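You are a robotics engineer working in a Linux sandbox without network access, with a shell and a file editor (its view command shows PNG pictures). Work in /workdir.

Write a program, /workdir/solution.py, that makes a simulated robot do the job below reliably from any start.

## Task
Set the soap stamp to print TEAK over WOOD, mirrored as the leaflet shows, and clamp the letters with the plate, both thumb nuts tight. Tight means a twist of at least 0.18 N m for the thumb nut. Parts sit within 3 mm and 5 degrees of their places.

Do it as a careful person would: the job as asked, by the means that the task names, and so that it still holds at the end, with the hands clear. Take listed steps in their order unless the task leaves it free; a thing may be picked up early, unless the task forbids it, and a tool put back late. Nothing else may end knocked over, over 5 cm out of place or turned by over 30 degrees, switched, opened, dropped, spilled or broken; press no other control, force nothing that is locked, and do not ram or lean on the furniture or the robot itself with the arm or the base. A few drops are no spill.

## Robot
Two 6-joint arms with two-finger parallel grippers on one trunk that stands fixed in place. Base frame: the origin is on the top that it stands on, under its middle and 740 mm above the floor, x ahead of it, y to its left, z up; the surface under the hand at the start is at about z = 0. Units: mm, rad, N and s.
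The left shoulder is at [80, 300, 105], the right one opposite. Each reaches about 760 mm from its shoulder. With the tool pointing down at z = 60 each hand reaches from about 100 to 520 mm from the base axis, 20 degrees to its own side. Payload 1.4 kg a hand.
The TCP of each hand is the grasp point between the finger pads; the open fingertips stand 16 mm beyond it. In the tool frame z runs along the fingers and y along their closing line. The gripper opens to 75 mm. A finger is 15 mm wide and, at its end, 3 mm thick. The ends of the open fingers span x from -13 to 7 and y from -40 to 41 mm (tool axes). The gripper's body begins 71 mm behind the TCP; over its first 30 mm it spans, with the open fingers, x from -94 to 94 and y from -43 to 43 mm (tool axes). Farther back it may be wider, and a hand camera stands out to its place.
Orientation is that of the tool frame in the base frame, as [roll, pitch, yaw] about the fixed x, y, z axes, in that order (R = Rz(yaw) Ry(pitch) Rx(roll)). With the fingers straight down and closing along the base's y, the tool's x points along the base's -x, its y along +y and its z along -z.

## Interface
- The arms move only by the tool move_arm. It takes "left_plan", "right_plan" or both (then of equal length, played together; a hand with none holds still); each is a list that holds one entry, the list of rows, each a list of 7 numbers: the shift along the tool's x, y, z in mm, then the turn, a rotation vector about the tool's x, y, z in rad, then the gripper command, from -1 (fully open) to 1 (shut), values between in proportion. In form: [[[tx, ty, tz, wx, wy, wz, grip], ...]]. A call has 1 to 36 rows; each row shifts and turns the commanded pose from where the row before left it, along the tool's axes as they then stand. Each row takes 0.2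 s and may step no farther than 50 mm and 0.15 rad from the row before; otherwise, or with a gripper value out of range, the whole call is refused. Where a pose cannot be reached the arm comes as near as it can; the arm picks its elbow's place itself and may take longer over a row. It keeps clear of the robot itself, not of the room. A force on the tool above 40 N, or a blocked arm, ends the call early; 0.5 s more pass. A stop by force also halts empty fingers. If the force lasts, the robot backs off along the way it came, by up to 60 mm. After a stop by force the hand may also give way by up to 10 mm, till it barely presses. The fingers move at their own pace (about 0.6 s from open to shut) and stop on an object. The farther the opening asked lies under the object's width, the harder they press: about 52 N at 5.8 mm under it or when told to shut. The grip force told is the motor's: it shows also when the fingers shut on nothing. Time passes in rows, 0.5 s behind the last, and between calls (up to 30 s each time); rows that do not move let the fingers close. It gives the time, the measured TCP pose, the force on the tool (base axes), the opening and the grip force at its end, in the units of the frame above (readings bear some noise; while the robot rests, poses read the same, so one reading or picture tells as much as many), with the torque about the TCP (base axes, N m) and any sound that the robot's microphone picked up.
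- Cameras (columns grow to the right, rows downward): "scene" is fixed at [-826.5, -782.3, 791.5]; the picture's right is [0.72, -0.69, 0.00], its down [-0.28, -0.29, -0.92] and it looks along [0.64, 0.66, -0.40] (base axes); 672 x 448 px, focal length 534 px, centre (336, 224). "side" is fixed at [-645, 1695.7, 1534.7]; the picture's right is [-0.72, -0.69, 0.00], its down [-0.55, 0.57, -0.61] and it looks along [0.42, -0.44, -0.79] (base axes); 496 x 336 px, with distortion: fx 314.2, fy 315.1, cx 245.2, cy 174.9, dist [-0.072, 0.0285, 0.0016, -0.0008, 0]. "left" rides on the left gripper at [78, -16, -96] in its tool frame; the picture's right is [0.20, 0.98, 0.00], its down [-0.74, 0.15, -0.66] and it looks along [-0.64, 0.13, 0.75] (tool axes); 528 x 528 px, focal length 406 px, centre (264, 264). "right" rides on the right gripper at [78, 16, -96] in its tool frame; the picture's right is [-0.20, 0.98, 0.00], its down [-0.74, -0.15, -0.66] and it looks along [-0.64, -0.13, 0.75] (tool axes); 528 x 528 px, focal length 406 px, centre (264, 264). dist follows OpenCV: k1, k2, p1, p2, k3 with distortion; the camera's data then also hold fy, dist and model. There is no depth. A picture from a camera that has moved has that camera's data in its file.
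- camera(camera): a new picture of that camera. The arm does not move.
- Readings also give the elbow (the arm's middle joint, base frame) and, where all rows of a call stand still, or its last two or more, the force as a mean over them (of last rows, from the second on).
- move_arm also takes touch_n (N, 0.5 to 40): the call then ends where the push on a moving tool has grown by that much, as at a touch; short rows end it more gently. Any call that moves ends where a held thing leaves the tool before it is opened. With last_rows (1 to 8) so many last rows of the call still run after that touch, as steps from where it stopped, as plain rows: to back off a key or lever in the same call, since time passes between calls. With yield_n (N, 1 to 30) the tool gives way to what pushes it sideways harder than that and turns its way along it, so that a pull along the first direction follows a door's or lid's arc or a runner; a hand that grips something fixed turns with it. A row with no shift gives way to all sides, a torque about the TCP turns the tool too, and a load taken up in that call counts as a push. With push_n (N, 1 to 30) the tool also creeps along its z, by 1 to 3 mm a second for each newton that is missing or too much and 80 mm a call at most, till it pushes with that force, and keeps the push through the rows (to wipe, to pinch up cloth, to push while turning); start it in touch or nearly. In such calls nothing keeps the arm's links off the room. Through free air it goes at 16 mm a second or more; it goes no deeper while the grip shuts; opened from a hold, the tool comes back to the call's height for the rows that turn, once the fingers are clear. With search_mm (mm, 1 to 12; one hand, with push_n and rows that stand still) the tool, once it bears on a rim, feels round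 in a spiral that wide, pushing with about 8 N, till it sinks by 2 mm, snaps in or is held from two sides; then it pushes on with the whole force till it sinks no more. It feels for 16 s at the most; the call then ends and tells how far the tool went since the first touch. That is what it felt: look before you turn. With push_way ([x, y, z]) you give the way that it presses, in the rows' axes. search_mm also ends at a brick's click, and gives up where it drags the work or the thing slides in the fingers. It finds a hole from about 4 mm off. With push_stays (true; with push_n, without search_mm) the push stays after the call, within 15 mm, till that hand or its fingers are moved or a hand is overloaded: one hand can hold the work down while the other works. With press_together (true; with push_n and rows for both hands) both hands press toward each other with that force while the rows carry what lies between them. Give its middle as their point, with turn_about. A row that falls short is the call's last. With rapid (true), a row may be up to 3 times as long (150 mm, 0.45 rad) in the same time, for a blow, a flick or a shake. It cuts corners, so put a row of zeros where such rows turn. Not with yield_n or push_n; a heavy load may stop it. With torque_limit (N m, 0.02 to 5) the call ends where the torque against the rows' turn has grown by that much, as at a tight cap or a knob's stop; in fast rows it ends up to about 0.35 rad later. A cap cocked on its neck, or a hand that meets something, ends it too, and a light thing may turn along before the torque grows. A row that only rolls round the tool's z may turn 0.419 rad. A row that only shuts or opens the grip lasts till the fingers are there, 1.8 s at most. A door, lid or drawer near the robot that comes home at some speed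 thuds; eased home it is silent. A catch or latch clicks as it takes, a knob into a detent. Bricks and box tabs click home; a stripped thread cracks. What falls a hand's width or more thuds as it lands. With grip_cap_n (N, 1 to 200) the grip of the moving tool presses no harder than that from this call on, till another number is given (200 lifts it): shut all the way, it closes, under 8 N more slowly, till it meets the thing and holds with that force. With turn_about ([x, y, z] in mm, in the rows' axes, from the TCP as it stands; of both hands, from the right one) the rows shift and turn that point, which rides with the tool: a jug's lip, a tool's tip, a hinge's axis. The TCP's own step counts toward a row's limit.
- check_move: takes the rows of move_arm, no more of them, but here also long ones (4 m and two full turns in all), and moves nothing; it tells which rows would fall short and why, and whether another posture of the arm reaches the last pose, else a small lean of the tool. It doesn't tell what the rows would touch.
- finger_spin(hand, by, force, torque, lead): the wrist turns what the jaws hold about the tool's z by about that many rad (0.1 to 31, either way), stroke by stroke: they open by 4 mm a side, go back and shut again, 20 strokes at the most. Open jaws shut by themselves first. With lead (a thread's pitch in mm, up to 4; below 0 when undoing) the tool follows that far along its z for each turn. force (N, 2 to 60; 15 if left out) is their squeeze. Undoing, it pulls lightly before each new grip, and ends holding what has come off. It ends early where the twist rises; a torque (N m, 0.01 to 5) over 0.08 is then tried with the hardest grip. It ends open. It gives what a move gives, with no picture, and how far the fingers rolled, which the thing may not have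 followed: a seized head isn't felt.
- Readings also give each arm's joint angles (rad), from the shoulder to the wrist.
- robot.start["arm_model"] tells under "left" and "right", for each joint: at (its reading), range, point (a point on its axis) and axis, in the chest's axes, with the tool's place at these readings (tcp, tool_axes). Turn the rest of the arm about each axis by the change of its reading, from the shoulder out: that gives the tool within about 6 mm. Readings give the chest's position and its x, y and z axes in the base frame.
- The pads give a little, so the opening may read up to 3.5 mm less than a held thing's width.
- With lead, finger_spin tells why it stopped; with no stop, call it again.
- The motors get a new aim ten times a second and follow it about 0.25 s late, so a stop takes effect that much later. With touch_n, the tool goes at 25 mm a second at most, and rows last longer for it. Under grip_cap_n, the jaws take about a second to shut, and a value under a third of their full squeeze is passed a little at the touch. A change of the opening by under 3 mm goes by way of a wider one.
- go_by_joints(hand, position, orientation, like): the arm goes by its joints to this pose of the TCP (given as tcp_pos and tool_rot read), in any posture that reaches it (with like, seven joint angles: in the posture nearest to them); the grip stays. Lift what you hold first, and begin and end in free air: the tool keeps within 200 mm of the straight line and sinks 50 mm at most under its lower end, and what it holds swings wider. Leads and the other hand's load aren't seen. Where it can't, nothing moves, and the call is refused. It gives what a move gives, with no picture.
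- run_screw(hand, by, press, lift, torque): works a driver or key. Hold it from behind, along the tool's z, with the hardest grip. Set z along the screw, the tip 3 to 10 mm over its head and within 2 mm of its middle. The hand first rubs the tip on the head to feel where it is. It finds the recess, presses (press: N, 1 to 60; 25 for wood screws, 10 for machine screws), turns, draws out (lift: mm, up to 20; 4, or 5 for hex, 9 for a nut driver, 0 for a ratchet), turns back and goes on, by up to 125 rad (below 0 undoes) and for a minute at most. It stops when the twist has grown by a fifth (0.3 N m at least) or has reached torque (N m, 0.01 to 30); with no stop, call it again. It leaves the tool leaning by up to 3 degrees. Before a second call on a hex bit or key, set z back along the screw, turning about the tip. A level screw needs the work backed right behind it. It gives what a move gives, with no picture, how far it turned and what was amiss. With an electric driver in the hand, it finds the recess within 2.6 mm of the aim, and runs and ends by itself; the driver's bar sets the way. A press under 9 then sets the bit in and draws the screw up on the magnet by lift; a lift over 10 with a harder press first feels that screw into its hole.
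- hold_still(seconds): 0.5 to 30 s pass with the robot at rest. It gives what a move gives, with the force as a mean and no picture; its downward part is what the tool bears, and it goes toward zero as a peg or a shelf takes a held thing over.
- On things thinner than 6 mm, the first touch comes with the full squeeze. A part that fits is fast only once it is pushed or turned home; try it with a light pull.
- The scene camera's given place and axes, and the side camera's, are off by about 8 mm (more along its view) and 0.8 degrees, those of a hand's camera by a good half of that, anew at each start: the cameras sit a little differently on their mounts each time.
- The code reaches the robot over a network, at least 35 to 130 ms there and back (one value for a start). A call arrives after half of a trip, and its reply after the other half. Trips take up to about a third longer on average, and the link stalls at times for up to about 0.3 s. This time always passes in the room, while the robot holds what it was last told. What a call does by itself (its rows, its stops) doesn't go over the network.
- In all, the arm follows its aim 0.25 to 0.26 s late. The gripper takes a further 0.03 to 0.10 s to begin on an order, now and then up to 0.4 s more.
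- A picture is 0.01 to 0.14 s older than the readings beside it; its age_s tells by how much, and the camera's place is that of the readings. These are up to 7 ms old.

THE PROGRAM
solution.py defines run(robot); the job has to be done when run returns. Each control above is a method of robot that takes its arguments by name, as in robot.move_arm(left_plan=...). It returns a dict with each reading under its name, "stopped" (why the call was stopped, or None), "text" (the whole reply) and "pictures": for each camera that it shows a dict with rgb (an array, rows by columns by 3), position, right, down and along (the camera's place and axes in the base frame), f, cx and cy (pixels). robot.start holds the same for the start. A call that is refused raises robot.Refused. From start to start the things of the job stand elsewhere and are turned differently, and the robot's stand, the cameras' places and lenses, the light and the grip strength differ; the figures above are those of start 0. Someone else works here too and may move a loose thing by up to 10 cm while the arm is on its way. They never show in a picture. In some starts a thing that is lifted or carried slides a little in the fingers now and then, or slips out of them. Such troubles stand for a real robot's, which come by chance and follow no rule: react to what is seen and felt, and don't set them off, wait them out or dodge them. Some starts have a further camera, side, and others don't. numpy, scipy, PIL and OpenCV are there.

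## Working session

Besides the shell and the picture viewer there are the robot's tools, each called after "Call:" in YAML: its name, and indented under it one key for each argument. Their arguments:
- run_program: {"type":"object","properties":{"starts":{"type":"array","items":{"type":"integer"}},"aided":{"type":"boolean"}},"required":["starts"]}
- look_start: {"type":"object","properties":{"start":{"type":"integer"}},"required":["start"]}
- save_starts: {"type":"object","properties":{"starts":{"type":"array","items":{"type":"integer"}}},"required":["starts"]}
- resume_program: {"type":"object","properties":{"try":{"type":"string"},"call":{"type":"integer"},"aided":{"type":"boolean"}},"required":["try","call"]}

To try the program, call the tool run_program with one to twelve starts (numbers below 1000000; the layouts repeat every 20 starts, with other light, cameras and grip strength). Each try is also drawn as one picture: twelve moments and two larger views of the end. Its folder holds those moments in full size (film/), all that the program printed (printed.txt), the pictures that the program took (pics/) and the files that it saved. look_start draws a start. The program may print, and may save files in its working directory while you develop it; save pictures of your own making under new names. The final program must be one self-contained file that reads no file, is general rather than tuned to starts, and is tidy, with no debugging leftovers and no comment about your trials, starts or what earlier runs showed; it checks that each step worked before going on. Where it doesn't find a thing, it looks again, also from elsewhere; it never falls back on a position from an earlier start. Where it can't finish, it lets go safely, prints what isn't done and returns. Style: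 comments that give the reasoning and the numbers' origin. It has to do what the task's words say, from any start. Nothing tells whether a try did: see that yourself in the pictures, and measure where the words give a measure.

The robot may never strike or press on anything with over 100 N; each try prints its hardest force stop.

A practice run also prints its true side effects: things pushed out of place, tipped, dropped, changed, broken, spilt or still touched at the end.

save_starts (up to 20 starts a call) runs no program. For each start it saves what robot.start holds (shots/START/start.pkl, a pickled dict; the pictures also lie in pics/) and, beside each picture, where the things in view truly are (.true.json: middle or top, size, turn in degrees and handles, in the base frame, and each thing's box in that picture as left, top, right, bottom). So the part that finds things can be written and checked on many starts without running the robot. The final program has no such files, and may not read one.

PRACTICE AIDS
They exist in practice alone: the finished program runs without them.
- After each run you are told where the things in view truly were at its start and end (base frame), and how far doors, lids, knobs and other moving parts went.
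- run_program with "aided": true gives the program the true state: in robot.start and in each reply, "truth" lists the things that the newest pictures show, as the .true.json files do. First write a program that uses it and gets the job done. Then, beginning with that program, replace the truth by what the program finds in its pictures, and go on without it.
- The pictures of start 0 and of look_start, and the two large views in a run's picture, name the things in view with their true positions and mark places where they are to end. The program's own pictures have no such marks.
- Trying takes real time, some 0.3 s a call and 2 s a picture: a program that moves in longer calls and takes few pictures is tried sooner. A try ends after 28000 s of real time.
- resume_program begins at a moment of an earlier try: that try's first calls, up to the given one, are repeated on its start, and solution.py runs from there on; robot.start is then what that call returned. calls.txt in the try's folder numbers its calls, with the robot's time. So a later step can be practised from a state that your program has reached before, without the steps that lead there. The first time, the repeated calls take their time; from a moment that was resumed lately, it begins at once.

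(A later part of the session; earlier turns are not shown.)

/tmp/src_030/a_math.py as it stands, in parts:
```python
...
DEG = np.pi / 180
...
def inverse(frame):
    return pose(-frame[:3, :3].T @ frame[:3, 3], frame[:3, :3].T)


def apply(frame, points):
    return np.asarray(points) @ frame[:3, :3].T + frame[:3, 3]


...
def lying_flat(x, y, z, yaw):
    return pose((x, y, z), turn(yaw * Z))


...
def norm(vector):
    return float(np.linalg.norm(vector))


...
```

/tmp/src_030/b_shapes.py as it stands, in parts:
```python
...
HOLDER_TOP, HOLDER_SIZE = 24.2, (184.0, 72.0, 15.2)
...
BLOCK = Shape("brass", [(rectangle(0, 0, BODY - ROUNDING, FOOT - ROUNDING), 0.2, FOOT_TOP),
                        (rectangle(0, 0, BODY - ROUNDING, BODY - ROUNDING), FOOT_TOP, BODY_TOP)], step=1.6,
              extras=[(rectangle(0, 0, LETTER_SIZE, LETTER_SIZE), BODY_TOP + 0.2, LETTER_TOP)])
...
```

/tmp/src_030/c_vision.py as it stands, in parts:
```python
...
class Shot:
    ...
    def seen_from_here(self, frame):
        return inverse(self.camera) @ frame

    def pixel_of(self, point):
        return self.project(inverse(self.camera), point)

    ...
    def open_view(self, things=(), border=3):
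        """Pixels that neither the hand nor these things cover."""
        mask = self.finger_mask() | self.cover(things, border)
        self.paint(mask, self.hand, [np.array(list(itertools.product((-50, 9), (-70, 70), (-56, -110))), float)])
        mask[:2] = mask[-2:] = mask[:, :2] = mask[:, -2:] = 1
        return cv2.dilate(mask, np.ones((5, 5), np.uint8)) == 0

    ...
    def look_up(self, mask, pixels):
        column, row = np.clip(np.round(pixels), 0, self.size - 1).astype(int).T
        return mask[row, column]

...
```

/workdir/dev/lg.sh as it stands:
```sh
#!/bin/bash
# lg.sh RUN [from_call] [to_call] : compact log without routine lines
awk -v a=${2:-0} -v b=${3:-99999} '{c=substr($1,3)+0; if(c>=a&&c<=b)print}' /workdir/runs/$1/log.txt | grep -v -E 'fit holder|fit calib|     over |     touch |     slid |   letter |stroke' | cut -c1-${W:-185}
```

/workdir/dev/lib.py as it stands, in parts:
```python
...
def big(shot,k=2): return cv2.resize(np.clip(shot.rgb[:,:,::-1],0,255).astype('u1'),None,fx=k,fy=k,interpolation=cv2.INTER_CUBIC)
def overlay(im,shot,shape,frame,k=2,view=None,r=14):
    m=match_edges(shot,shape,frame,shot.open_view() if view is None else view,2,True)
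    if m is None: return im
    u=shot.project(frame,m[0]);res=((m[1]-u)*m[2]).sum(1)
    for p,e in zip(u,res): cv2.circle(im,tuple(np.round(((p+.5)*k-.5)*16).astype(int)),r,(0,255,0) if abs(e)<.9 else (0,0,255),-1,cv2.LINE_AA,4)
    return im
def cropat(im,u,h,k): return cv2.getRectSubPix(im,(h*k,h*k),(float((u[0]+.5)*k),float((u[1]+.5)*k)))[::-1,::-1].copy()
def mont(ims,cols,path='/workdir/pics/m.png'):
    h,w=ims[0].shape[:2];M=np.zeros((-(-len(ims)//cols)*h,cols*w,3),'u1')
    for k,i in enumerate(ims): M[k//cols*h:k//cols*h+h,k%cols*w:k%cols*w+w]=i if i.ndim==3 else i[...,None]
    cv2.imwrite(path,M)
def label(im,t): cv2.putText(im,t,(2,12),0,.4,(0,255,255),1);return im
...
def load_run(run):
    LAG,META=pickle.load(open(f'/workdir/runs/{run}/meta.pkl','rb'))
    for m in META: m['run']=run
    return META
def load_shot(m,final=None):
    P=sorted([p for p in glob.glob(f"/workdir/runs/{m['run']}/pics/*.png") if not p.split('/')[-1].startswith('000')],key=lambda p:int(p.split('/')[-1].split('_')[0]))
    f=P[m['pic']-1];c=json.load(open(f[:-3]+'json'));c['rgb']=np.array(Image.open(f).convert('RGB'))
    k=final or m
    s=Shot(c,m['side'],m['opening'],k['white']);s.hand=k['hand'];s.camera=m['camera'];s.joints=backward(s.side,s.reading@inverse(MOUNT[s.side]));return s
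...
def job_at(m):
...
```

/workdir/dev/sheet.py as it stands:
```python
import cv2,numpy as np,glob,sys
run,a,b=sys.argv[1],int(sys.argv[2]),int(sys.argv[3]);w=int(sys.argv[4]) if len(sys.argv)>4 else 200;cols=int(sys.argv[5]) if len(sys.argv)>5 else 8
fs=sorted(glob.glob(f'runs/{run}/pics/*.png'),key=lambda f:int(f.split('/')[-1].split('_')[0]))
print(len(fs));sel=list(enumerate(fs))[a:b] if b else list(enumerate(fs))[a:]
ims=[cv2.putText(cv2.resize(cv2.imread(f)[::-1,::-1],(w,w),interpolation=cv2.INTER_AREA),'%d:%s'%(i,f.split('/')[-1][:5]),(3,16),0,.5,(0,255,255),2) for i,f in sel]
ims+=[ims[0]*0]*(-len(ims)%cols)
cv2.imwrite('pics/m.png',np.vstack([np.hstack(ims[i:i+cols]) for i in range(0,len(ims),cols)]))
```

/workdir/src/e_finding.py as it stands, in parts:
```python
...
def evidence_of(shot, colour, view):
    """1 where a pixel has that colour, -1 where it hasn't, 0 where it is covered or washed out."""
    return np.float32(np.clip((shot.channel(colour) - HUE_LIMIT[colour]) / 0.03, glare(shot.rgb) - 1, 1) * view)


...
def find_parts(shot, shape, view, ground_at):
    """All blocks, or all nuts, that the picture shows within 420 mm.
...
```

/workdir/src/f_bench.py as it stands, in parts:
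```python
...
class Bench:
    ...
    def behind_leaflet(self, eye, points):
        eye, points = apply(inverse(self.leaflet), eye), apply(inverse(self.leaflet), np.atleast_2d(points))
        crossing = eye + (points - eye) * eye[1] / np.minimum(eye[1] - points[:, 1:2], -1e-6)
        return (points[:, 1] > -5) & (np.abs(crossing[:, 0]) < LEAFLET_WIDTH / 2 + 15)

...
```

Call:
run_program:
  starts: [172,173,174,175,176,177,178,179,180,184,186,187]
  aided: true

```text
start 172: the program ran to its end; ended at 1066 s after 503 calls; force stops 0; side effects: none; picture: runs/031_start172/film.png
truly, at the start (base frame, mm): letter t block middle [434.0, -159.0, 26.0], turned -168.0 degrees; letter a block middle [298.0, -141.0, 26.0], turned 121.0 degrees; letter k block middle [235.0, 360.0, 26.0], turned 27.0 degrees; letter w block middle [427.0, 125.0, 26.0], turned -71.0 degrees; letter o block middle [260.0, -74.0, 26.0], turned 103.0 degrees; letter o block middle [457.0, 34.0, 26.0], turned 150.0 degrees; letter d block middle [447.0, 164.0, 26.0], turned 9.0 degrees; keeper plate middle [232.0, 120.0, 22.0], turned -90.0 degrees; thumb nut middle [280.0, 353.0, 17.0], turned 33.0 degrees; thumb nut middle [208.0, -85.0, 17.0], turned 81.0 degrees; letter l block middle [402.0, 340.0, 26.0], turned -90.0 degrees; letter i block middle [337.0, 395.0, 26.0], turned 90.0 degrees; letter n block middle [402.0, -155.0, 26.0], turned -90.0 degrees; type holder middle [347.0, 120.0, 24.0], turned -90.0 degrees; stamp board middle [317.0, 120.0, 10.0], turned -90.0 degrees; leaflet middle [582.0, 120.0, 133.0], turned -90.0 degrees
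truly, at the end (base frame, mm): letter t block middle [365.0, 93.0, 34.0], turned -90.0 degrees; letter e block middle [365.0, 110.0, 34.0], turned -90.0 degrees; letter a block middle [365.0, 128.0, 34.0], turned -89.0 degrees; letter k block middle [365.0, 146.0, 34.0], turned -89.0 degrees; letter w block middle [331.0, 93.0, 34.0], turned -91.0 degrees; letter o block middle [331.0, 128.0, 34.0], turned 90.0 degrees; letter o block middle [331.0, 110.0, 34.0], turned 90.0 degrees; letter d block middle [331.0, 147.0, 34.0], turned -90.0 degrees; keeper plate middle [232.0, 120.0, 22.0], turned -90.0 degrees; thumb nut middle [280.0, 353.0, 17.0], turned 33.0 degrees; thumb nut middle [208.0, -85.0, 17.0], turned 81.0 degrees; letter i block middle [337.0, 395.0, 26.0], turned 90.0 degrees; letter l block middle [402.0, 340.0, 26.0], turned -90.0 degrees; slat middle [97.0, -665.0, 9.0], turned -92.0 degrees; stamp board middle [317.0, 120.0, 10.0], turned -90.0 degrees; letter n block middle [402.0, -155.0, 26.0], turned -90.0 degrees
Not done: plate, thumb nut, thumb nut. The first of these failed, as dev: letters only.

start 173: the program ran to its end; ended at 1075 s after 497 calls; force stops 0; side effects: none; picture: runs/031_start173/film.png
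truly, at the start (base frame, mm): letter t block middle [204.0, -167.0, 17.0], turned -160.0 degrees; letter e block middle [408.0, 123.0, 26.0], turned -174.0 degrees; letter a block middle [336.0, -291.0, 26.0], turned -141.0 degrees; letter k block middle [465.0, 311.0, 26.0], turned 9.0 degrees; letter w block middle [391.0, 289.0, 26.0], turned 38.0 degrees; letter o block middle [383.0, -269.0, 26.0], turned -105.0 degrees; letter o block middle [220.0, 9.0, 26.0], turned 168.0 degrees; letter d block middle [422.0, -177.0, 26.0], turned 103.0 degrees; keeper plate middle [282.0, -30.0, 22.0], turned -90.0 degrees; thumb nut middle [374.0, 186.0, 17.0], turned 140.0 degrees; thumb nut middle [289.0, -274.0, 17.0], turned 140.0 degrees; letter n block middle [452.0, -305.0, 26.0], turned -90.0 degrees; letter i block middle [387.0, 245.0, 26.0], turned 90.0 degrees; letter l block middle [452.0, 190.0, 26.0], turned -90.0 degrees; type holder middle [397.0, -30.0, 24.0], turned -90.0 degrees; stamp board middle [367.0, -30.0, 10.0], turned -90.0 degrees
truly, at the end (base frame, mm): letter t block middle [414.0, -56.0, 34.0], turned -90.0 degrees; letter e block middle [414.0, -39.0, 34.0], turned -90.0 degrees; letter a block middle [414.0, -20.0, 34.0], turned -90.0 degrees; letter k block middle [414.0, -3.0, 34.0], turned -90.0 degrees; letter w block middle [380.0, -57.0, 34.0], turned -90.0 degrees; letter o block middle [380.0, -39.0, 34.0], turned -91.0 degrees; letter o block middle [380.0, -21.0, 34.0], turned -90.0 degrees; letter d block middle [380.0, -3.0, 34.0], turned -90.0 degrees; keeper plate middle [282.0, -30.0, 22.0], turned -90.0 degrees; thumb nut middle [374.0, 186.0, 17.0], turned 141.0 degrees; thumb nut middle [289.0, -274.0, 17.0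], turned 140.0 degrees; letter i block middle [387.0, 245.0, 26.0], turned 90.0 degrees; letter n block middle [452.0, -305.0, 26.0], turned -90.0 degrees; letter l block middle [452.0, 190.0, 26.0], turned -90.0 degrees; stamp board middle [367.0, -30.0, 10.0], turned -90.0 degrees; slat middle [147.0, -815.0, 9.0], turned -92.0 degrees
Not done: plate, thumb nut, thumb nut. The first of these failed, as dev: letters only.

start 174: the program ran to its end; ended at 2130 s after 1011 calls; force stops 0; side effects: none; picture: runs/031_start174/film.png
truly, at the start (base frame, mm): letter t block middle [139.0, -132.0, 17.0], turned 24.0 degrees; letter e block middle [442.0, -218.0, 26.0], turned 33.0 degrees; letter a block middle [482.0, -238.0, 26.0], turned -142.0 degrees; letter k block middle [471.0, 197.0, 26.0], turned -155.0 degrees; letter w block middle [362.0, 228.0, 26.0], turned 101.0 degrees; letter o block middle [180.0, -161.0, 9.0], turned 63.0 degrees; letter o block middle [516.0, 175.0, 26.0], turned 12.0 degrees; letter d block middle [319.0, -211.0, 26.0], turned 54.0 degrees; keeper plate middle [282.0, -80.0, 22.0], turned -90.0 degrees; thumb nut middle [335.0, 137.0, 17.0], turned 171.0 degrees; thumb nut middle [480.0, -397.0, 17.0], turned -26.0 degrees; letter n block middle [452.0, -355.0, 26.0], turned -90.0 degrees; letter i block middle [387.0, 195.0, 26.0], turned 90.0 degrees; letter l block middle [452.0, 140.0, 26.0], turned -90.0 degrees; type holder middle [397.0, -80.0, 24.0], turned -90.0 degrees; stamp board middle [367.0, -80.0, 10.0], turned -90.0 degrees
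truly, at the end (base frame, mm): letter t block middle [415.0, -109.0, 34.0], turned -91.0 degrees; letter e block middle [415.0, -91.0, 34.0], turned -90.0 degrees; letter a block middle [415.0, -73.0, 34.0], turned -91.0 degrees; letter k block middle [415.0, -55.0, 34.0], turned -90.0 degrees; letter w block middle [381.0, -108.0, 34.0], turned -89.0 degrees; letter o block middle [381.0, -91.0, 34.0], turned 90.0 degrees; letter o block middle [381.0, -73.0, 34.0], turned -90.0 degrees; letter d block middle [381.0, -55.0, 34.0], turned -90.0 degrees; keeper plate middle [282.0, -81.0, 22.0], turned -90.0 degrees; thumb nut middle [335.0, 136.0, 17.0], turned 171.0 degrees; thumb nut middle [480.0, -398.0, 17.0], turned -26.0 degrees; letter n block middle [452.0, -356.0, 26.0], turned -90.0 degrees; letter i block middle [387.0, 194.0, 26.0], turned 90.0 degrees; letter l block middle [452.0, 139.0, 26.0], turned -87.0 degrees; stamp board middle [367.0, -81.0, 10.0], turned -90.0 degrees; type holder middle [398.0, -81.0, 24.0], turned -90.0 degrees
Not done: plate, thumb nut, thumb nut. The first of these failed, as dev: letters only.

start 175: the program ran to its end; ended at 1001 s after 480 calls; force stops 0; side effects: none; picture: runs/031_start175/film.png
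truly, at the start (base frame, mm): letter t block middle [491.0, -86.0, 26.0], turned -127.0 degrees; letter e block middle [359.0, 282.0, 26.0], turned -137.0 degrees; letter a block middle [289.0, -221.0, 26.0], turned 119.0 degrees; letter k block middle [529.0, 307.0, 17.0], turned -24.0 degrees; letter w block middle [459.0, 65.0, 26.0], turned 103.0 degrees; letter o block middle [502.0, -325.0, 26.0], turned -110.0 degrees; letter o block middle [274.0, 171.0, 26.0], turned -118.0 degrees; letter d block middle [378.0, -350.0, 26.0], turned 62.0 degrees; keeper plate middle [282.0, -30.0, 22.0], turned -90.0 degrees; thumb nut middle [491.0, 218.0, 17.0], turned 6.0 degrees; thumb nut middle [209.0, -18.0, 12.0], turned 24.0 degrees; letter i block middle [387.0, 245.0, 26.0], turned 90.0 degrees; letter n block middle [452.0, -305.0, 26.0], turned -90.0 degrees; letter l block middle [452.0, 190.0, 26.0], turned -90.0 degrees; type holder middle [397.0, -30.0, 24.0], turned -90.0 degrees; stamp board middle [367.0, -30.0, 10.0], turned -90.0 degrees
truly, at the end (base frame, mm): letter t block middle [414.0, -57.0, 34.0], turned -89.0 degrees; letter e block middle [415.0, -39.0, 34.0], turned -90.0 degrees; letter a block middle [415.0, -21.0, 34.0], turned -89.0 degrees; letter k block middle [415.0, -3.0, 34.0], turned -89.0 degrees; letter w block middle [380.0, -57.0, 34.0], turned -90.0 degrees; letter o block middle [381.0, -21.0, 34.0], turned -90.0 degrees; letter o block middle [381.0, -39.0, 34.0], turned -90.0 degrees; letter d block middle [380.0, -3.0, 34.0], turned -90.0 degrees; keeper plate middle [282.0, -30.0, 22.0], turned -90.0 degrees; thumb nut middle [491.0, 218.0, 17.0], turned 6.0 degrees; thumb nut middle [209.0, -18.0, 12.0],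 turned 22.0 degrees; letter i block middle [387.0, 245.0, 26.0], turned 90.0 degrees; letter n block middle [452.0, -305.0, 26.0], turned -90.0 degrees; letter l block middle [452.0, 190.0, 26.0], turned -90.0 degrees; stamp board middle [367.0, -30.0, 10.0], turned -90.0 degrees; type holder middle [397.0, -30.0, 24.0], turned -90.0 degrees
Not done: plate, thumb nut, thumb nut. The first of these failed, as dev: letters only.

start 176: the program ran to its end; ended at 924 s after 445 calls; force stops 0; side effects: none; picture: runs/031_start176/film.png
truly, at the start (base frame, mm): letter t block middle [373.0, -291.0, 26.0], turned 61.0 degrees; letter e block middle [386.0, 150.0, 26.0], turned -131.0 degrees; letter a block middle [493.0, -167.0, 26.0], turned 92.0 degrees; letter k block middle [479.0, -20.0, 26.0], turned -58.0 degrees; letter w block middle [192.0, 62.0, 8.0], turned -24.0 degrees; letter o block middle [314.0, -217.0, 26.0], turned -112.0 degrees; letter o block middle [382.0, 237.0, 26.0], turned -128.0 degrees; letter d block middle [492.0, -380.0, 26.0], turned 158.0 degrees; keeper plate middle [282.0, -80.0, 22.0], turned -90.0 degrees; thumb nut middle [333.0, 178.0, 17.0], turned 177.0 degrees; thumb nut middle [239.0, -266.0, 17.0], turned 46.0 degrees; letter n block middle [452.0, -355.0, 26.0], turned -90.0 degrees; letter i block middle [387.0, 195.0, 26.0], turned 90.0 degrees; letter l block middle [452.0, 140.0, 26.0], turned -90.0 degrees; type holder middle [397.0, -80.0, 24.0], turned -90.0 degrees; stamp board middle [367.0, -80.0, 10.0], turned -90.0 degrees
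truly, at the end (base frame, mm): letter t block middle [414.0, -107.0, 34.0], turned -91.0 degrees; letter e block middle [414.0, -89.0, 34.0], turned -89.0 degrees; letter a block middle [414.0, -71.0, 34.0], turned -90.0 degrees; letter w block middle [381.0, -107.0, 34.0], turned -91.0 degrees; letter o block middle [381.0, -89.0, 34.0], turned -91.0 degrees; letter o block middle [380.0, -71.0, 34.0], turned 89.0 degrees; letter d block middle [381.0, -53.0, 34.0], turned -90.0 degrees; keeper plate middle [282.0, -80.0, 22.0], turned -90.0 degrees; thumb nut middle [333.0, 178.0, 17.0], turned 177.0 degrees; thumb nut middle [239.0, -266.0, 17.0], turned 46.0 degrees; letter n block middle [452.0, -355.0, 26.0], turned -90.0 degrees; letter i block middle [387.0, 195.0, 26.0], turned 90.0 degrees; stamp board middle [367.0, -80.0, 10.0], turned -90.0 degrees; letter l block middle [452.0, 140.0, 26.0], turned -90.0 degrees; type holder middle [397.0, -80.0, 24.0], turned -90.0 degrees; short divider middle [212.0, -380.0, -270.0], turned -90.0 degrees
Not done: plate, thumb nut, thumb nut. The first of these failed, as dev: letters only.

start 177: the program ran to its end; ended at 907 s after 430 calls; force stops 0; side effects: none; picture: runs/031_start177/film.png
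truly, at the start (base frame, mm): letter t block middle [421.0, -96.0, 26.0], turned 150.0 degrees; letter e block middle [307.0, 315.0, 26.0], turned -156.0 degrees; letter a block middle [224.0, -23.0, 26.0], turned -172.0 degrees; letter k block middle [236.0, 202.0, 26.0], turned -48.0 degrees; letter w block middle [376.0, 289.0, 26.0], turned 57.0 degrees; letter o block middle [342.0, -191.0, 26.0], turned 177.0 degrees; letter o block middle [470.0, 367.0, 26.0], turned 68.0 degrees; letter d block middle [429.0, -253.0, 26.0], turned 1.0 degrees; keeper plate middle [282.0, 70.0, 22.0], turned -90.0 degrees; thumb nut middle [359.0, 245.0, 17.0], turned -139.0 degrees; thumb nut middle [291.0, -201.0, 17.0], turned -115.0 degrees; letter i block middle [387.0, 345.0, 26.0], turned 90.0 degrees; letter l block middle [452.0, 290.0, 26.0], turned -90.0 degrees; letter n block middle [452.0, -205.0, 26.0], turned -90.0 degrees; type holder middle [397.0, 70.0, 24.0], turned -90.0 degrees; stamp board middle [367.0, 70.0, 10.0], turned -90.0 degrees
truly, at the end (base frame, mm): letter t block middle [414.0, 43.0, 34.0], turned -90.0 degrees; letter e block middle [414.0, 61.0, 34.0], turned -91.0 degrees; letter a block middle [414.0, 79.0, 34.0], turned -90.0 degrees; letter k block middle [414.0, 97.0, 34.0], turned -90.0 degrees; letter w block middle [380.0, 43.0, 34.0], turned -90.0 degrees; letter o block middle [380.0, 79.0, 34.0], turned 91.0 degrees; letter o block middle [380.0, 61.0, 34.0], turned -89.0 degrees; letter d block middle [380.0, 97.0, 34.0], turned -89.0 degrees; keeper plate middle [282.0, 70.0, 22.0], turned -90.0 degrees; thumb nut middle [359.0, 245.0, 17.0], turned -139.0 degrees; letter i block middle [387.0, 345.0, 26.0], turned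 90.0 degrees; letter l block middle [452.0, 290.0, 26.0], turned -90.0 degrees; slat middle [147.0, -715.0, 9.0], turned -92.0 degrees; letter n block middle [452.0, -205.0, 26.0], turned -90.0 degrees; stamp board middle [367.0, 70.0, 10.0], turned -90.0 degrees; type holder middle [397.0, 70.0, 24.0], turned -90.0 degrees
Not done: plate, thumb nut, thumb nut. The first of these failed, as dev: letters only.

start 178: the program ran to its end; ended at 2026 s after 830 calls; force stops 0; side effects: none; picture: runs/031_start178/film.png
truly, at the start (base frame, mm): letter t block middle [195.0, -145.0, 8.0], turned 162.0 degrees; letter e block middle [510.0, 340.0, 26.0], turned -101.0 degrees; letter a block middle [461.0, -96.0, 26.0], turned -65.0 degrees; letter k block middle [242.0, 257.0, 26.0], turned 84.0 degrees; letter w block middle [490.0, 247.0, 26.0], turned -60.0 degrees; letter o block middle [322.0, -192.0, 26.0], turned -101.0 degrees; letter o block middle [186.0, 27.0, 17.0], turned 43.0 degrees; letter d block middle [531.0, -183.0, 17.0], turned 163.0 degrees; keeper plate middle [282.0, 70.0, 22.0], turned -90.0 degrees; thumb nut middle [221.0, -72.0, 17.0], turned 52.0 degrees; thumb nut middle [357.0, -248.0, 17.0], turned -175.0 degrees; letter i block middle [387.0, 345.0, 26.0], turned 90.0 degrees; letter l block middle [452.0, 290.0, 26.0], turned -90.0 degrees; letter n block middle [452.0, -205.0, 26.0], turned -90.0 degrees; type holder middle [397.0, 70.0, 24.0], turned -90.0 degrees; stamp board middle [367.0, 70.0, 10.0], turned -90.0 degrees
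truly, at the end (base frame, mm): letter t block middle [414.0, 42.0, 34.0], turned -90.0 degrees; letter e block middle [415.0, 60.0, 34.0], turned -90.0 degrees; letter a block middle [414.0, 78.0, 34.0], turned -90.0 degrees; letter k block middle [415.0, 96.0, 34.0], turned -90.0 degrees; letter w block middle [381.0, 42.0, 34.0], turned -90.0 degrees; letter o block middle [381.0, 78.0, 34.0], turned 91.0 degrees; letter o block middle [381.0, 60.0, 34.0], turned 90.0 degrees; letter d block middle [381.0, 96.0, 34.0], turned -90.0 degrees; keeper plate middle [284.0, 71.0, 22.0], turned -90.0 degrees; thumb nut middle [221.0, -72.0, 17.0], turned 52.0 degrees; thumb nut middle [357.0, -248.0, 17.0], turned -175.0 degrees; letter i block middle [387.0, 345.0, 26.0], turned 90.0 degrees; letter l block middle [452.0, 290.0, 26.0], turned -90.0 degrees; slat middle [147.0, -715.0, 9.0], turned -92.0 degrees; letter n block middle [452.0, -205.0, 26.0], turned -90.0 degrees; stamp board middle [367.0, 70.0, 10.0], turned -90.0 degrees
Not done: plate, thumb nut, thumb nut. The first of these failed, as dev: letters only.

start 179: the program ran to its end; ended at 2645 s after 1177 calls; force stops 1, the hardest at 40 N; side effects: none; picture: runs/031_start179/film.png
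truly, at the start (base frame, mm): letter t block middle [285.0, -196.0, 26.0], turned 153.0 degrees; letter e block middle [410.0, 382.0, 26.0], turned 151.0 degrees; letter a block middle [171.0, 36.0, 17.0], turned -26.0 degrees; letter k block middle [382.0, 171.0, 26.0], turned -168.0 degrees; letter w block middle [549.0, 269.0, 9.0], turned 58.0 degrees; letter o block middle [408.0, -106.0, 26.0], turned 59.0 degrees; letter o block middle [422.0, 180.0, 26.0], turned 75.0 degrees; letter d block middle [232.0, -156.0, 26.0], turned -87.0 degrees; keeper plate middle [282.0, 20.0, 22.0], turned -90.0 degrees; thumb nut middle [493.0, 208.0, 17.0], turned -67.0 degrees; thumb nut middle [452.0, -147.0, 17.0], turned -34.0 degrees; letter i block middle [387.0, 295.0, 26.0], turned 90.0 degrees; letter n block middle [452.0, -255.0, 26.0], turned -90.0 degrees; letter l block middle [452.0, 240.0, 26.0], turned -90.0 degrees; type holder middle [397.0, 20.0, 24.0], turned -90.0 degrees; stamp board middle [367.0, 20.0, 10.0], turned -90.0 degrees
truly, at the end (base frame, mm): letter t block middle [415.0, -7.0, 34.0], turned -89.0 degrees; letter e block middle [415.0, 11.0, 34.0], turned -90.0 degrees; letter a block middle [415.0, 29.0, 34.0], turned -90.0 degrees; letter k block middle [415.0, 47.0, 34.0], turned -89.0 degrees; letter w block middle [381.0, -7.0, 34.0], turned -90.0 degrees; letter o block middle [381.0, 11.0, 34.0], turned 89.0 degrees; letter o block middle [381.0, 29.0, 34.0], turned -91.0 degrees; letter d block middle [381.0, 47.0, 34.0], turned -89.0 degrees; keeper plate middle [282.0, 20.0, 22.0], turned -90.0 degrees; thumb nut middle [493.0, 208.0, 17.0], turned -67.0 degrees; thumb nut middle [452.0, -147.0, 17.0], turned -34.0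 degrees; letter i block middle [387.0, 295.0, 26.0], turned 90.0 degrees; letter n block middle [452.0, -255.0, 26.0], turned -90.0 degrees; letter l block middle [452.0, 240.0, 26.0], turned -90.0 degrees; slat middle [147.0, -765.0, 9.0], turned -92.0 degrees; short divider middle [212.0, -280.0, -270.0], turned -90.0 degrees
Not done: plate, thumb nut, thumb nut. The first of these failed, as dev: letters only.

start 180: the program ran to its end; ended at 1147 s after 523 calls; force stops 0; side effects: none; picture: runs/031_start180/film.png
truly, at the start (base frame, mm): letter t block middle [346.0, -278.0, 26.0], turned 33.0 degrees; letter e block middle [165.0, 0.0, 9.0], turned -94.0 degrees; letter a block middle [421.0, -383.0, 26.0], turned -78.0 degrees; letter k block middle [336.0, -57.0, 26.0], turned -48.0 degrees; letter w block middle [264.0, 120.0, 26.0], turned 81.0 degrees; letter o block middle [235.0, -161.0, 26.0], turned 84.0 degrees; letter o block middle [452.0, 311.0, 26.0], turned 144.0 degrees; letter d block middle [307.0, -222.0, 26.0], turned 122.0 degrees; keeper plate middle [282.0, -30.0, 22.0], turned -90.0 degrees; thumb nut middle [345.0, 149.0, 17.0], turned -12.0 degrees; thumb nut middle [291.0, -264.0, 17.0], turned -5.0 degrees; letter n block middle [452.0, -305.0, 26.0], turned -90.0 degrees; letter i block middle [387.0, 245.0, 26.0], turned 90.0 degrees; letter l block middle [452.0, 190.0, 26.0], turned -90.0 degrees; type holder middle [397.0, -30.0, 24.0], turned -90.0 degrees; stamp board middle [367.0, -30.0, 10.0], turned -90.0 degrees
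truly, at the end (base frame, mm): letter t block middle [414.0, -57.0, 34.0], turned -91.0 degrees; letter e block middle [414.0, -39.0, 34.0], turned -90.0 degrees; letter a block middle [414.0, -21.0, 34.0], turned -89.0 degrees; letter k block middle [414.0, -3.0, 34.0], turned -90.0 degrees; letter w block middle [380.0, -57.0, 34.0], turned -90.0 degrees; letter o block middle [380.0, -21.0, 34.0], turned 89.0 degrees; letter o block middle [380.0, -39.0, 34.0], turned 91.0 degrees; letter d block middle [381.0, -3.0, 34.0], turned -90.0 degrees; keeper plate middle [280.0, -30.0, 22.0], turned -92.0 degrees; thumb nut middle [345.0, 149.0, 17.0], turned -12.0 degrees; thumb nut middle [291.0, -264.0, 17.0], turned -5.0 degrees; letter i block middle [387.0, 245.0, 26.0], turned 90.0 degrees; letter n block middle [452.0, -305.0, 26.0], turned -90.0 degrees; letter l block middle [452.0, 190.0, 26.0], turned -90.0 degrees; slat middle [147.0, -815.0, 9.0], turned -92.0 degrees; stamp board middle [367.0, -30.0, 10.0], turned -90.0 degrees
Not done: plate, thumb nut, thumb nut. The first of these failed, as dev: letters only.

start 184: the program ran to its end; ended at 1039 s after 470 calls; force stops 0; side effects: none; picture: runs/031_start184/film.png
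truly, at the start (base frame, mm): letter t block middle [289.0, -167.0, 26.0], turned 76.0 degrees; letter e block middle [225.0, 29.0, 26.0], turned -62.0 degrees; letter a block middle [363.0, -283.0, 26.0], turned -49.0 degrees; letter k block middle [347.0, 290.0, 26.0], turned -56.0 degrees; letter w block middle [477.0, 425.0, 26.0], turned -52.0 degrees; letter o block middle [459.0, 29.0, 26.0], turned -93.0 degrees; letter o block middle [493.0, -13.0, 26.0], turned 37.0 degrees; letter d block middle [413.0, -227.0, 26.0], turned -170.0 degrees; keeper plate middle [282.0, 70.0, 22.0], turned -90.0 degrees; thumb nut middle [294.0, 287.0, 17.0], turned 36.0 degrees; thumb nut middle [470.0, 162.0, 17.0], turned -9.0 degrees; letter i block middle [387.0, 345.0, 26.0], turned 90.0 degrees; letter l block middle [452.0, 290.0, 26.0], turned -90.0 degrees; letter n block middle [452.0, -205.0, 26.0], turned -90.0 degrees; type holder middle [397.0, 70.0, 24.0], turned -90.0 degrees; stamp board middle [367.0, 70.0, 10.0], turned -90.0 degrees
truly, at the end (base frame, mm): letter t block middle [415.0, 42.0, 34.0], turned -90.0 degrees; letter e block middle [414.0, 60.0, 34.0], turned -90.0 degrees; letter a block middle [414.0, 78.0, 34.0], turned -90.0 degrees; letter k block middle [414.0, 96.0, 34.0], turned -90.0 degrees; letter w block middle [381.0, 43.0, 34.0], turned -90.0 degrees; letter o block middle [381.0, 60.0, 34.0], turned -90.0 degrees; letter o block middle [380.0, 78.0, 34.0], turned 90.0 degrees; letter d block middle [381.0, 96.0, 34.0], turned -90.0 degrees; keeper plate middle [282.0, 70.0, 22.0], turned -90.0 degrees; thumb nut middle [294.0, 287.0, 17.0], turned 36.0 degrees; thumb nut middle [470.0, 162.0, 17.0], turned -9.0 degrees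; letter i block middle [387.0, 345.0, 26.0], turned 90.0 degrees; letter l block middle [452.0, 290.0, 26.0], turned -90.0 degrees; slat middle [147.0, -715.0, 9.0], turned -92.0 degrees; letter n block middle [452.0, -205.0, 26.0], turned -90.0 degrees; stamp board middle [367.0, 70.0, 10.0], turned -90.0 degrees
Not done: plate, thumb nut, thumb nut. The first of these failed, as dev: letters only.

start 186: the program ran to its end; ended at 1062 s after 354 calls; force stops 0; side effects: none; picture: runs/031_start186/film.png
truly, at the start (base frame, mm): letter t block middle [474.0, -37.0, 26.0], turned -168.0 degrees; letter e block middle [248.0, 202.0, 26.0], turned 8.0 degrees; letter a block middle [460.0, 133.0, 26.0], turned 12.0 degrees; letter k block middle [226.0, 141.0, 26.0], turned 20.0 degrees; letter w block middle [156.0, -80.0, 17.0], turned 175.0 degrees; letter o block middle [495.0, -301.0, 26.0], turned 160.0 degrees; letter o block middle [273.0, 93.0, 26.0], turned 49.0 degrees; letter d block middle [477.0, -133.0, 26.0], turned 126.0 degrees; keeper plate middle [282.0, -30.0, 22.0], turned -90.0 degrees; thumb nut middle [504.0, 319.0, 17.0], turned 63.0 degrees; thumb nut middle [285.0, -178.0, 17.0], turned -41.0 degrees; letter n block middle [452.0, -305.0, 26.0], turned -90.0 degrees; letter i block middle [387.0, 245.0, 26.0], turned 90.0 degrees; letter l block middle [452.0, 190.0, 26.0], turned -90.0 degrees; type holder middle [397.0, -30.0, 24.0], turned -90.0 degrees; stamp board middle [367.0, -30.0, 10.0], turned -90.0 degrees
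truly, at the end (base frame, mm): letter t block middle [521.0, -48.0, 16.0], turned 0.0 degrees; letter e block middle [248.0, 202.0, 26.0], turned 8.0 degrees; letter a block middle [460.0, 133.0, 26.0], turned 12.0 degrees; letter k block middle [226.0, 141.0, 26.0], turned 20.0 degrees; letter w block middle [156.0, -80.0, 17.0], turned 175.0 degrees; letter o block middle [495.0, -301.0, 26.0], turned 160.0 degrees; letter o block middle [273.0, 93.0, 26.0], turned 49.0 degrees; letter d block middle [477.0, -133.0, 26.0], turned 126.0 degrees; keeper plate middle [282.0, -30.0, 22.0], turned -90.0 degrees; thumb nut middle [504.0, 319.0, 17.0], turned 63.0 degrees; thumb nut middle [285.0, -178.0, 17.0], turned -41.0 degrees; letter i block middle [387.0, 245.0, 26.0], turned 90.0 degrees; letter n block middle [452.0, -305.0, 26.0], turned -90.0 degrees; letter l block middle [452.0, 190.0, 26.0], turned -90.0 degrees; stamp board middle [367.0, -30.0, 10.0], turned -90.0 degrees; slat middle [147.0, -815.0, 9.0], turned -92.0 degrees
truly, parts that move: door lever turns from 0 (shut) to 40 (open) degrees: -0 at the start, -0 to -0 on the way, -0 at the end
Not done: letter T, letter E, letter A, letter K, letter W, letter O, letter O, letter D, plate, thumb nut, thumb nut. The first of these failed, as the next part is not to be found.

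start 187: the program ran to its end; ended at 1328 s after 601 calls; force stops 0; side effects: none; picture: runs/031_start187/film.png
truly, at the start (base frame, mm): letter t block middle [373.0, -207.0, 26.0], turned 142.0 degrees; letter e block middle [439.0, 183.0, 26.0], turned 99.0 degrees; letter a block middle [414.0, -137.0, 26.0], turned -109.0 degrees; letter k block middle [448.0, -10.0, 26.0], turned -155.0 degrees; letter w block middle [294.0, 282.0, 26.0], turned 153.0 degrees; letter o block middle [273.0, -261.0, 26.0], turned -71.0 degrees; letter o block middle [286.0, 134.0, 26.0], turned -162.0 degrees; letter d block middle [363.0, -348.0, 26.0], turned 5.0 degrees; keeper plate middle [232.0, 20.0, 22.0], turned -90.0 degrees; thumb nut middle [216.0, 237.0, 17.0], turned -59.0 degrees; thumb nut middle [312.0, -341.0, 17.0], turned 53.0 degrees; letter n block middle [402.0, -255.0, 26.0], turned -90.0 degrees; letter l block middle [402.0, 240.0, 26.0], turned -90.0 degrees; letter i block middle [337.0, 295.0, 26.0], turned 90.0 degrees; type holder middle [347.0, 20.0, 24.0], turned -90.0 degrees; stamp board middle [317.0, 20.0, 10.0], turned -90.0 degrees
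truly, at the end (base frame, mm): letter t block middle [365.0, -8.0, 34.0], turned -90.0 degrees; letter e block middle [365.0, 11.0, 34.0], turned -90.0 degrees; letter a block middle [365.0, 28.0, 34.0], turned -89.0 degrees; letter k block middle [365.0, 46.0, 34.0], turned -89.0 degrees; letter w block middle [331.0, -7.0, 34.0], turned -89.0 degrees; letter o block middle [331.0, 10.0, 34.0], turned -91.0 degrees; letter o block middle [331.0, 28.0, 34.0], turned 90.0 degrees; letter d block middle [331.0, 46.0, 34.0], turned -91.0 degrees; keeper plate middle [232.0, 20.0, 22.0], turned -90.0 degrees; thumb nut middle [216.0, 237.0, 17.0], turned -59.0 degrees; thumb nut middle [312.0, -341.0, 17.0], turned 53.0 degrees; letter i block middle [337.0, 295.0, 26.0], turned 90.0 degrees; letter n block middle [402.0, -255.0, 26.0], turned -90.0 degrees; letter l block middle [402.0, 240.0, 26.0], turned -90.0 degrees; slat middle [97.0, -765.0, 9.0], turned -92.0 degrees; stamp board middle [317.0, 20.0, 10.0], turned -90.0 degrees
Not done: plate, thumb nut, thumb nut. The first of these failed, as dev: letters only.
```

```bash
cd /workdir && for s in 172 173 174 175 176 177 178 179 180 184 186 187; do echo "== $s"; grep -E "FORCED|SETBACK|END|CLEARING" runs/031_start$s/log.txt | grep -v "SETBACK forced" | sed 's/ p[0-9]* t[0-9]*\]//; s/SETBACK //; s/stopped in row [0-9]* //; s/; the commanded.*//' | cut -c2-64 | tr '\n' '|'; echo; done; W=170 dev/lg.sh 031_start186 55 400 | head -30;  python3 dev/sheet.py 031_start186 31 39 380 4
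```

```text
== 172
c74 FORCED nothing|c97 (left hand): the held thing left the tool|c175 FORCED DROP E [ 2. 14. 30.]|c192 in clearing it is not where it was|c200 in clearing it is not where it was|c276 FORCED DROP A [  0. -18.  23.]|c503 END real 1474 cpu 142|
== 173
c50 there is no free way|c83 FORCED LEAFLET T|c198 FORCED DROP E [-6.  0. 29.]|c385 FORCED DROP O [ 2. -4. 32.]|c402 CLEARING O|c497 END real 1399 cpu 123|
== 174
c58 FORCED LEAFLET T|c288 FORCED DROP K [24. -9. 30.]|c585 it does not go into its pocket|c648 FORCED DROP D [ 2. 15. 31.]|c671 CLEARING D|c704 CLEARING O|c735 CLEARING O|c768 CLEARING W|c804 CLEARING K|c1011 END real 2693 cpu 192|
== 175
c58 FORCED LEAFLET T|c175 FORCED DROP E [-2. -9. 30.]|c257 FORCED DROP A [ 9. 10. 24.]|c480 END real 1373 cpu 120|
== 176
c58 FORCED nothing|c84 (left hand): the held thing left the tool|c144 that pose is out of reach|c266 (left hand): the held thing left the tool|c341 FORCED DROP O [22. -1. 20.]|c445 END real 1298 cpu 115|
== 177
c73 FORCED nothing|c116 it is not where it was|c183 FORCED DROP W [21. 21. 29.]|c213 no hand can take it|c235 it is not where it was|c311 that pose is out of reach|c430 END real 1255 cpu 112|
== 178
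c102 FORCED LEAFLET T|c251 it is not where it was|c262 it lies otherwise than it seemed to|c273 no hand can take it|c282 no hand can take it|c481 FORCED DROP O [ 7. 11. 26.]|c502 CLEARING O|c541 CLEARING W|c572 CLEARING K|c743 FORCED DROP D [ 8. 22. 22.]|c830 END real 2288 cpu 232|
== 179
c58 FORCED nothing|c287 FORCED DROP O [ 2. 12. 25.]|c306 CLEARING O|c384 FORCED DROP D [22. 21. 31.]|c404 CLEARING D|c443 CLEARING O|c477 CLEARING O|c509 in clearing it is not where it was|c514 in clearing it lies otherwise than it seemed to|c519 in clearing it is not where it was|c523 CLEARING W|c565 in clearing it lies otherwise than it seemed to|c569 in clearing it is not where it was|c574 in clearing it is not where it was|c579 CLEARING K|c604 in clearing it lies otherwise than it seemed to|c609 in clearing it is not where it was|c611 in clearing it lies otherwise than it seemed to|c616 CLEARING A|c648 in clearing it is not where it was|c659 in clearing (right hand): the force on the tool passed its|c664 in clearing it is not where it was|c669 CLEARING E|c698 in clearing it lies otherwise than it seemed to|c714 in clearing it lies otherwise than it seemed to|c720 CLEARING T|c743 in clearing it lies otherwise than it seemed to|c751 in clearing it is not where it was|c755 in clearing it lies otherwise than it seemed to|c761 CLEARING D|c815 (left hand): the held thing left the tool|c1069 (right hand): the held thing left the tool|c1177 END real 2915 cpu 293|
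== 180
c58 FORCED nothing|c194 (left hand): the held thing left the tool|c269 FORCED DROP W [ 6.  8. 28.]|c362 (right hand): the held thing left the tool|c437 FORCED DROP D [ 2. -9. 26.]|c523 END real 1562 cpu 135|
== 184
c73 FORCED nothing|c169 (left hand): the held thing left the tool|c221 FORCED DROP K [ 2. 13. 25.]|c240 CLEARING K|c385 FORCED DROP D [  1. -11.  25.]|c402 CLEARING D|c470 END real 1348 cpu 128|
== 186
c63 FORCED LEAFLET T|c354 END real 1238 cpu 169|
== 187
c58 FORCED LEAFLET T|c61 that pose is out of reach|c106 FORCED DROP E [ 1. 11. 21.]|c124 CLEARING E|c267 FORCED DROP O [-5. 12. 32.]|c284 CLEARING O|c319 CLEARING W|c352 CLEARING K|c412 (left hand): the held thing left the tool|c601 END real 1709 cpu 151|
[c55 p27 t135]   take T 3.37 w4.7 [-0.01  1.46  0.35] [ 0.    0.   -3.78] | true  t  d=[-0.  -1.7  0.5] yaw -168.0 tilt 0
[c57 p28 t137]   take T 3.12 w3.7 [-1.63  1.72 -0.53] [ 0.   0.  -0.7] | true  t  d=[ 1.6 -1.6 -0.4] yaw -168.0 tilt 0
[c59 p28 t141]   grip w 13.3 miss [ 0.27 -0.02 -1.1 ] [-0.37  0.04 -0.44] f [-0.9 -1.3 -0.3]
[c61 p29 t142]   fit hold58 0.29 20 [ 0.51  0.61 -5.34] [0.05 0.12 0.36]
[c61 p29 t142]   fit hold 0.80 56 [0.15 0.2  0.58] [-0.62 -1.09  1.71]
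[c63 p30 t147]   fit hold 0.82 47 [-0.02  0.25  0.  ] [ 0.    0.99 -0.86]
[c63 p30 t147] FORCED LEAFLET T
[c71 p30 t165] SETBACK forced leaflet
[c81 p34 t196]    clutter 0.0
[c84 p35 t207]    clutter 0.0
[c86 p36 t212]    clutter 0.0
[c354 p138 t1062] END real 1238 cpu 169
142
```

View /workdir/pics/m.png

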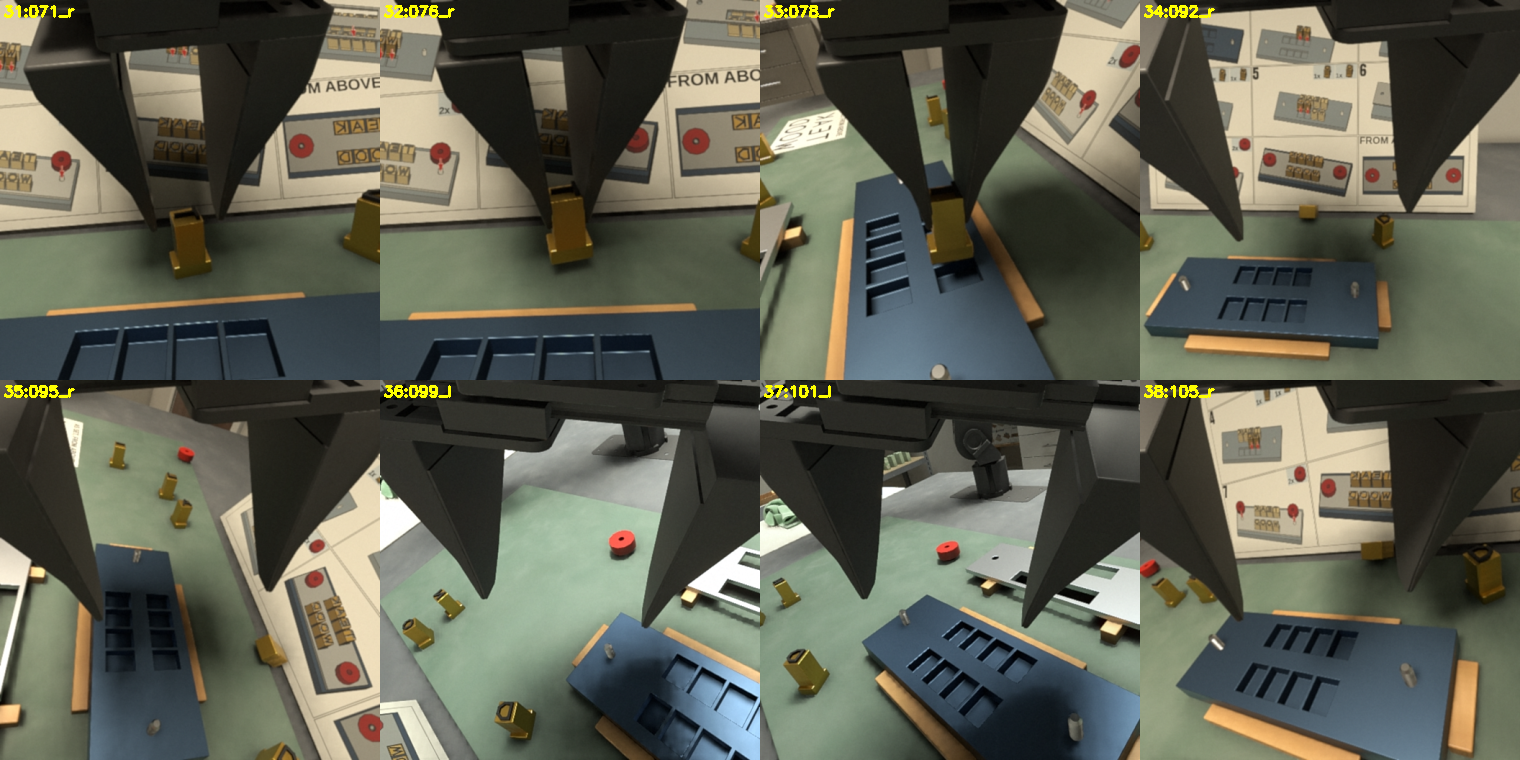

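```bash
cd /workdir && cat > /tmp/s4.py <<'E'
def dbg(*a):pass
exec(open('/workdir/dev/lib.py').read())
run='031_start186';ims=[]
for m in load_run(run):
    if m['pic']<31: continue
    shot=load_shot(m);ht=[t for t in m['truth'] if t['name']=='type holder'];G=lying_flat(*ht[0]['centre'][:2],HOLDER_TOP,ht[0]['yaw']*DEG)
    P=apply(m['holder']@inverse(G),np.array([521,-48,16.]));u=shot.pixel_of(P);v=shot.open_view()
    if not(30<u[0]<500 and 30<u[1]<500 and shot.look_up(v,u[None])[0] and norm(P-shot.camera[:3,3])<330): continue
    j,a=job_at(m);b=j.bench
    ss=[s for s in find_parts(shot,BLOCK,v,b.ground_at) if norm(s.middle-P)<40]
    print(m['pic'],'d%.0f'%norm(P-shot.camera[:3,3]),[f"{(s.middle-P).round()} t{np.degrees(np.arccos(np.clip(s.frame[2,2],-1,1))):.0f} sh{s.share:.2f} v{s.in_view:.1f} behind{b.behind_leaflet(shot.camera[:3,3],s.middle)[0]}" for s in ss])
    im=big(shot,3);ev=cv2.resize(((evidence_of(shot,'brass',v)+1)*127).astype('u1'),None,fx=3,fy=3)
    for s in ss: overlay(im,shot,BLOCK,shot.seen_from_here(s.frame),3)
    ims+=[label(cropat(im,u,120,3),str(m['pic'])),cv2.cvtColor(cropat(ev,u,120,3),cv2.COLOR_GRAY2BGR)]
    if len(ims)>=16: break
mont(ims,4)
E
python3 /tmp/s4.py
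```

```text
32 d290 ['[ 1.  0. -5.] t76 sh0.39 v1.0 behindFalse']
35 d266 ['[-8. -2.  4.] t86 sh0.89 v0.6 behindFalse']
36 d239 ['[ 3.  4. -6.] t99 sh0.54 v1.0 behindFalse']
38 d210 ['[ 3. -6. -4.] t97 sh0.42 v1.0 behindFalse']
39 d207 ['[ 1. -1.  1.] t96 sh0.37 v1.0 behindFalse']
81 d319 ['[ 6. -6. -8.] t90 sh0.42 v1.0 behindFalse']
84 d309 ['[-8.  3. 11.] t0 sh0.80 v0.9 behindFalse']
85 d211 ['[-8.  0. 14.] t0 sh0.63 v1.0 behindFalse']
```

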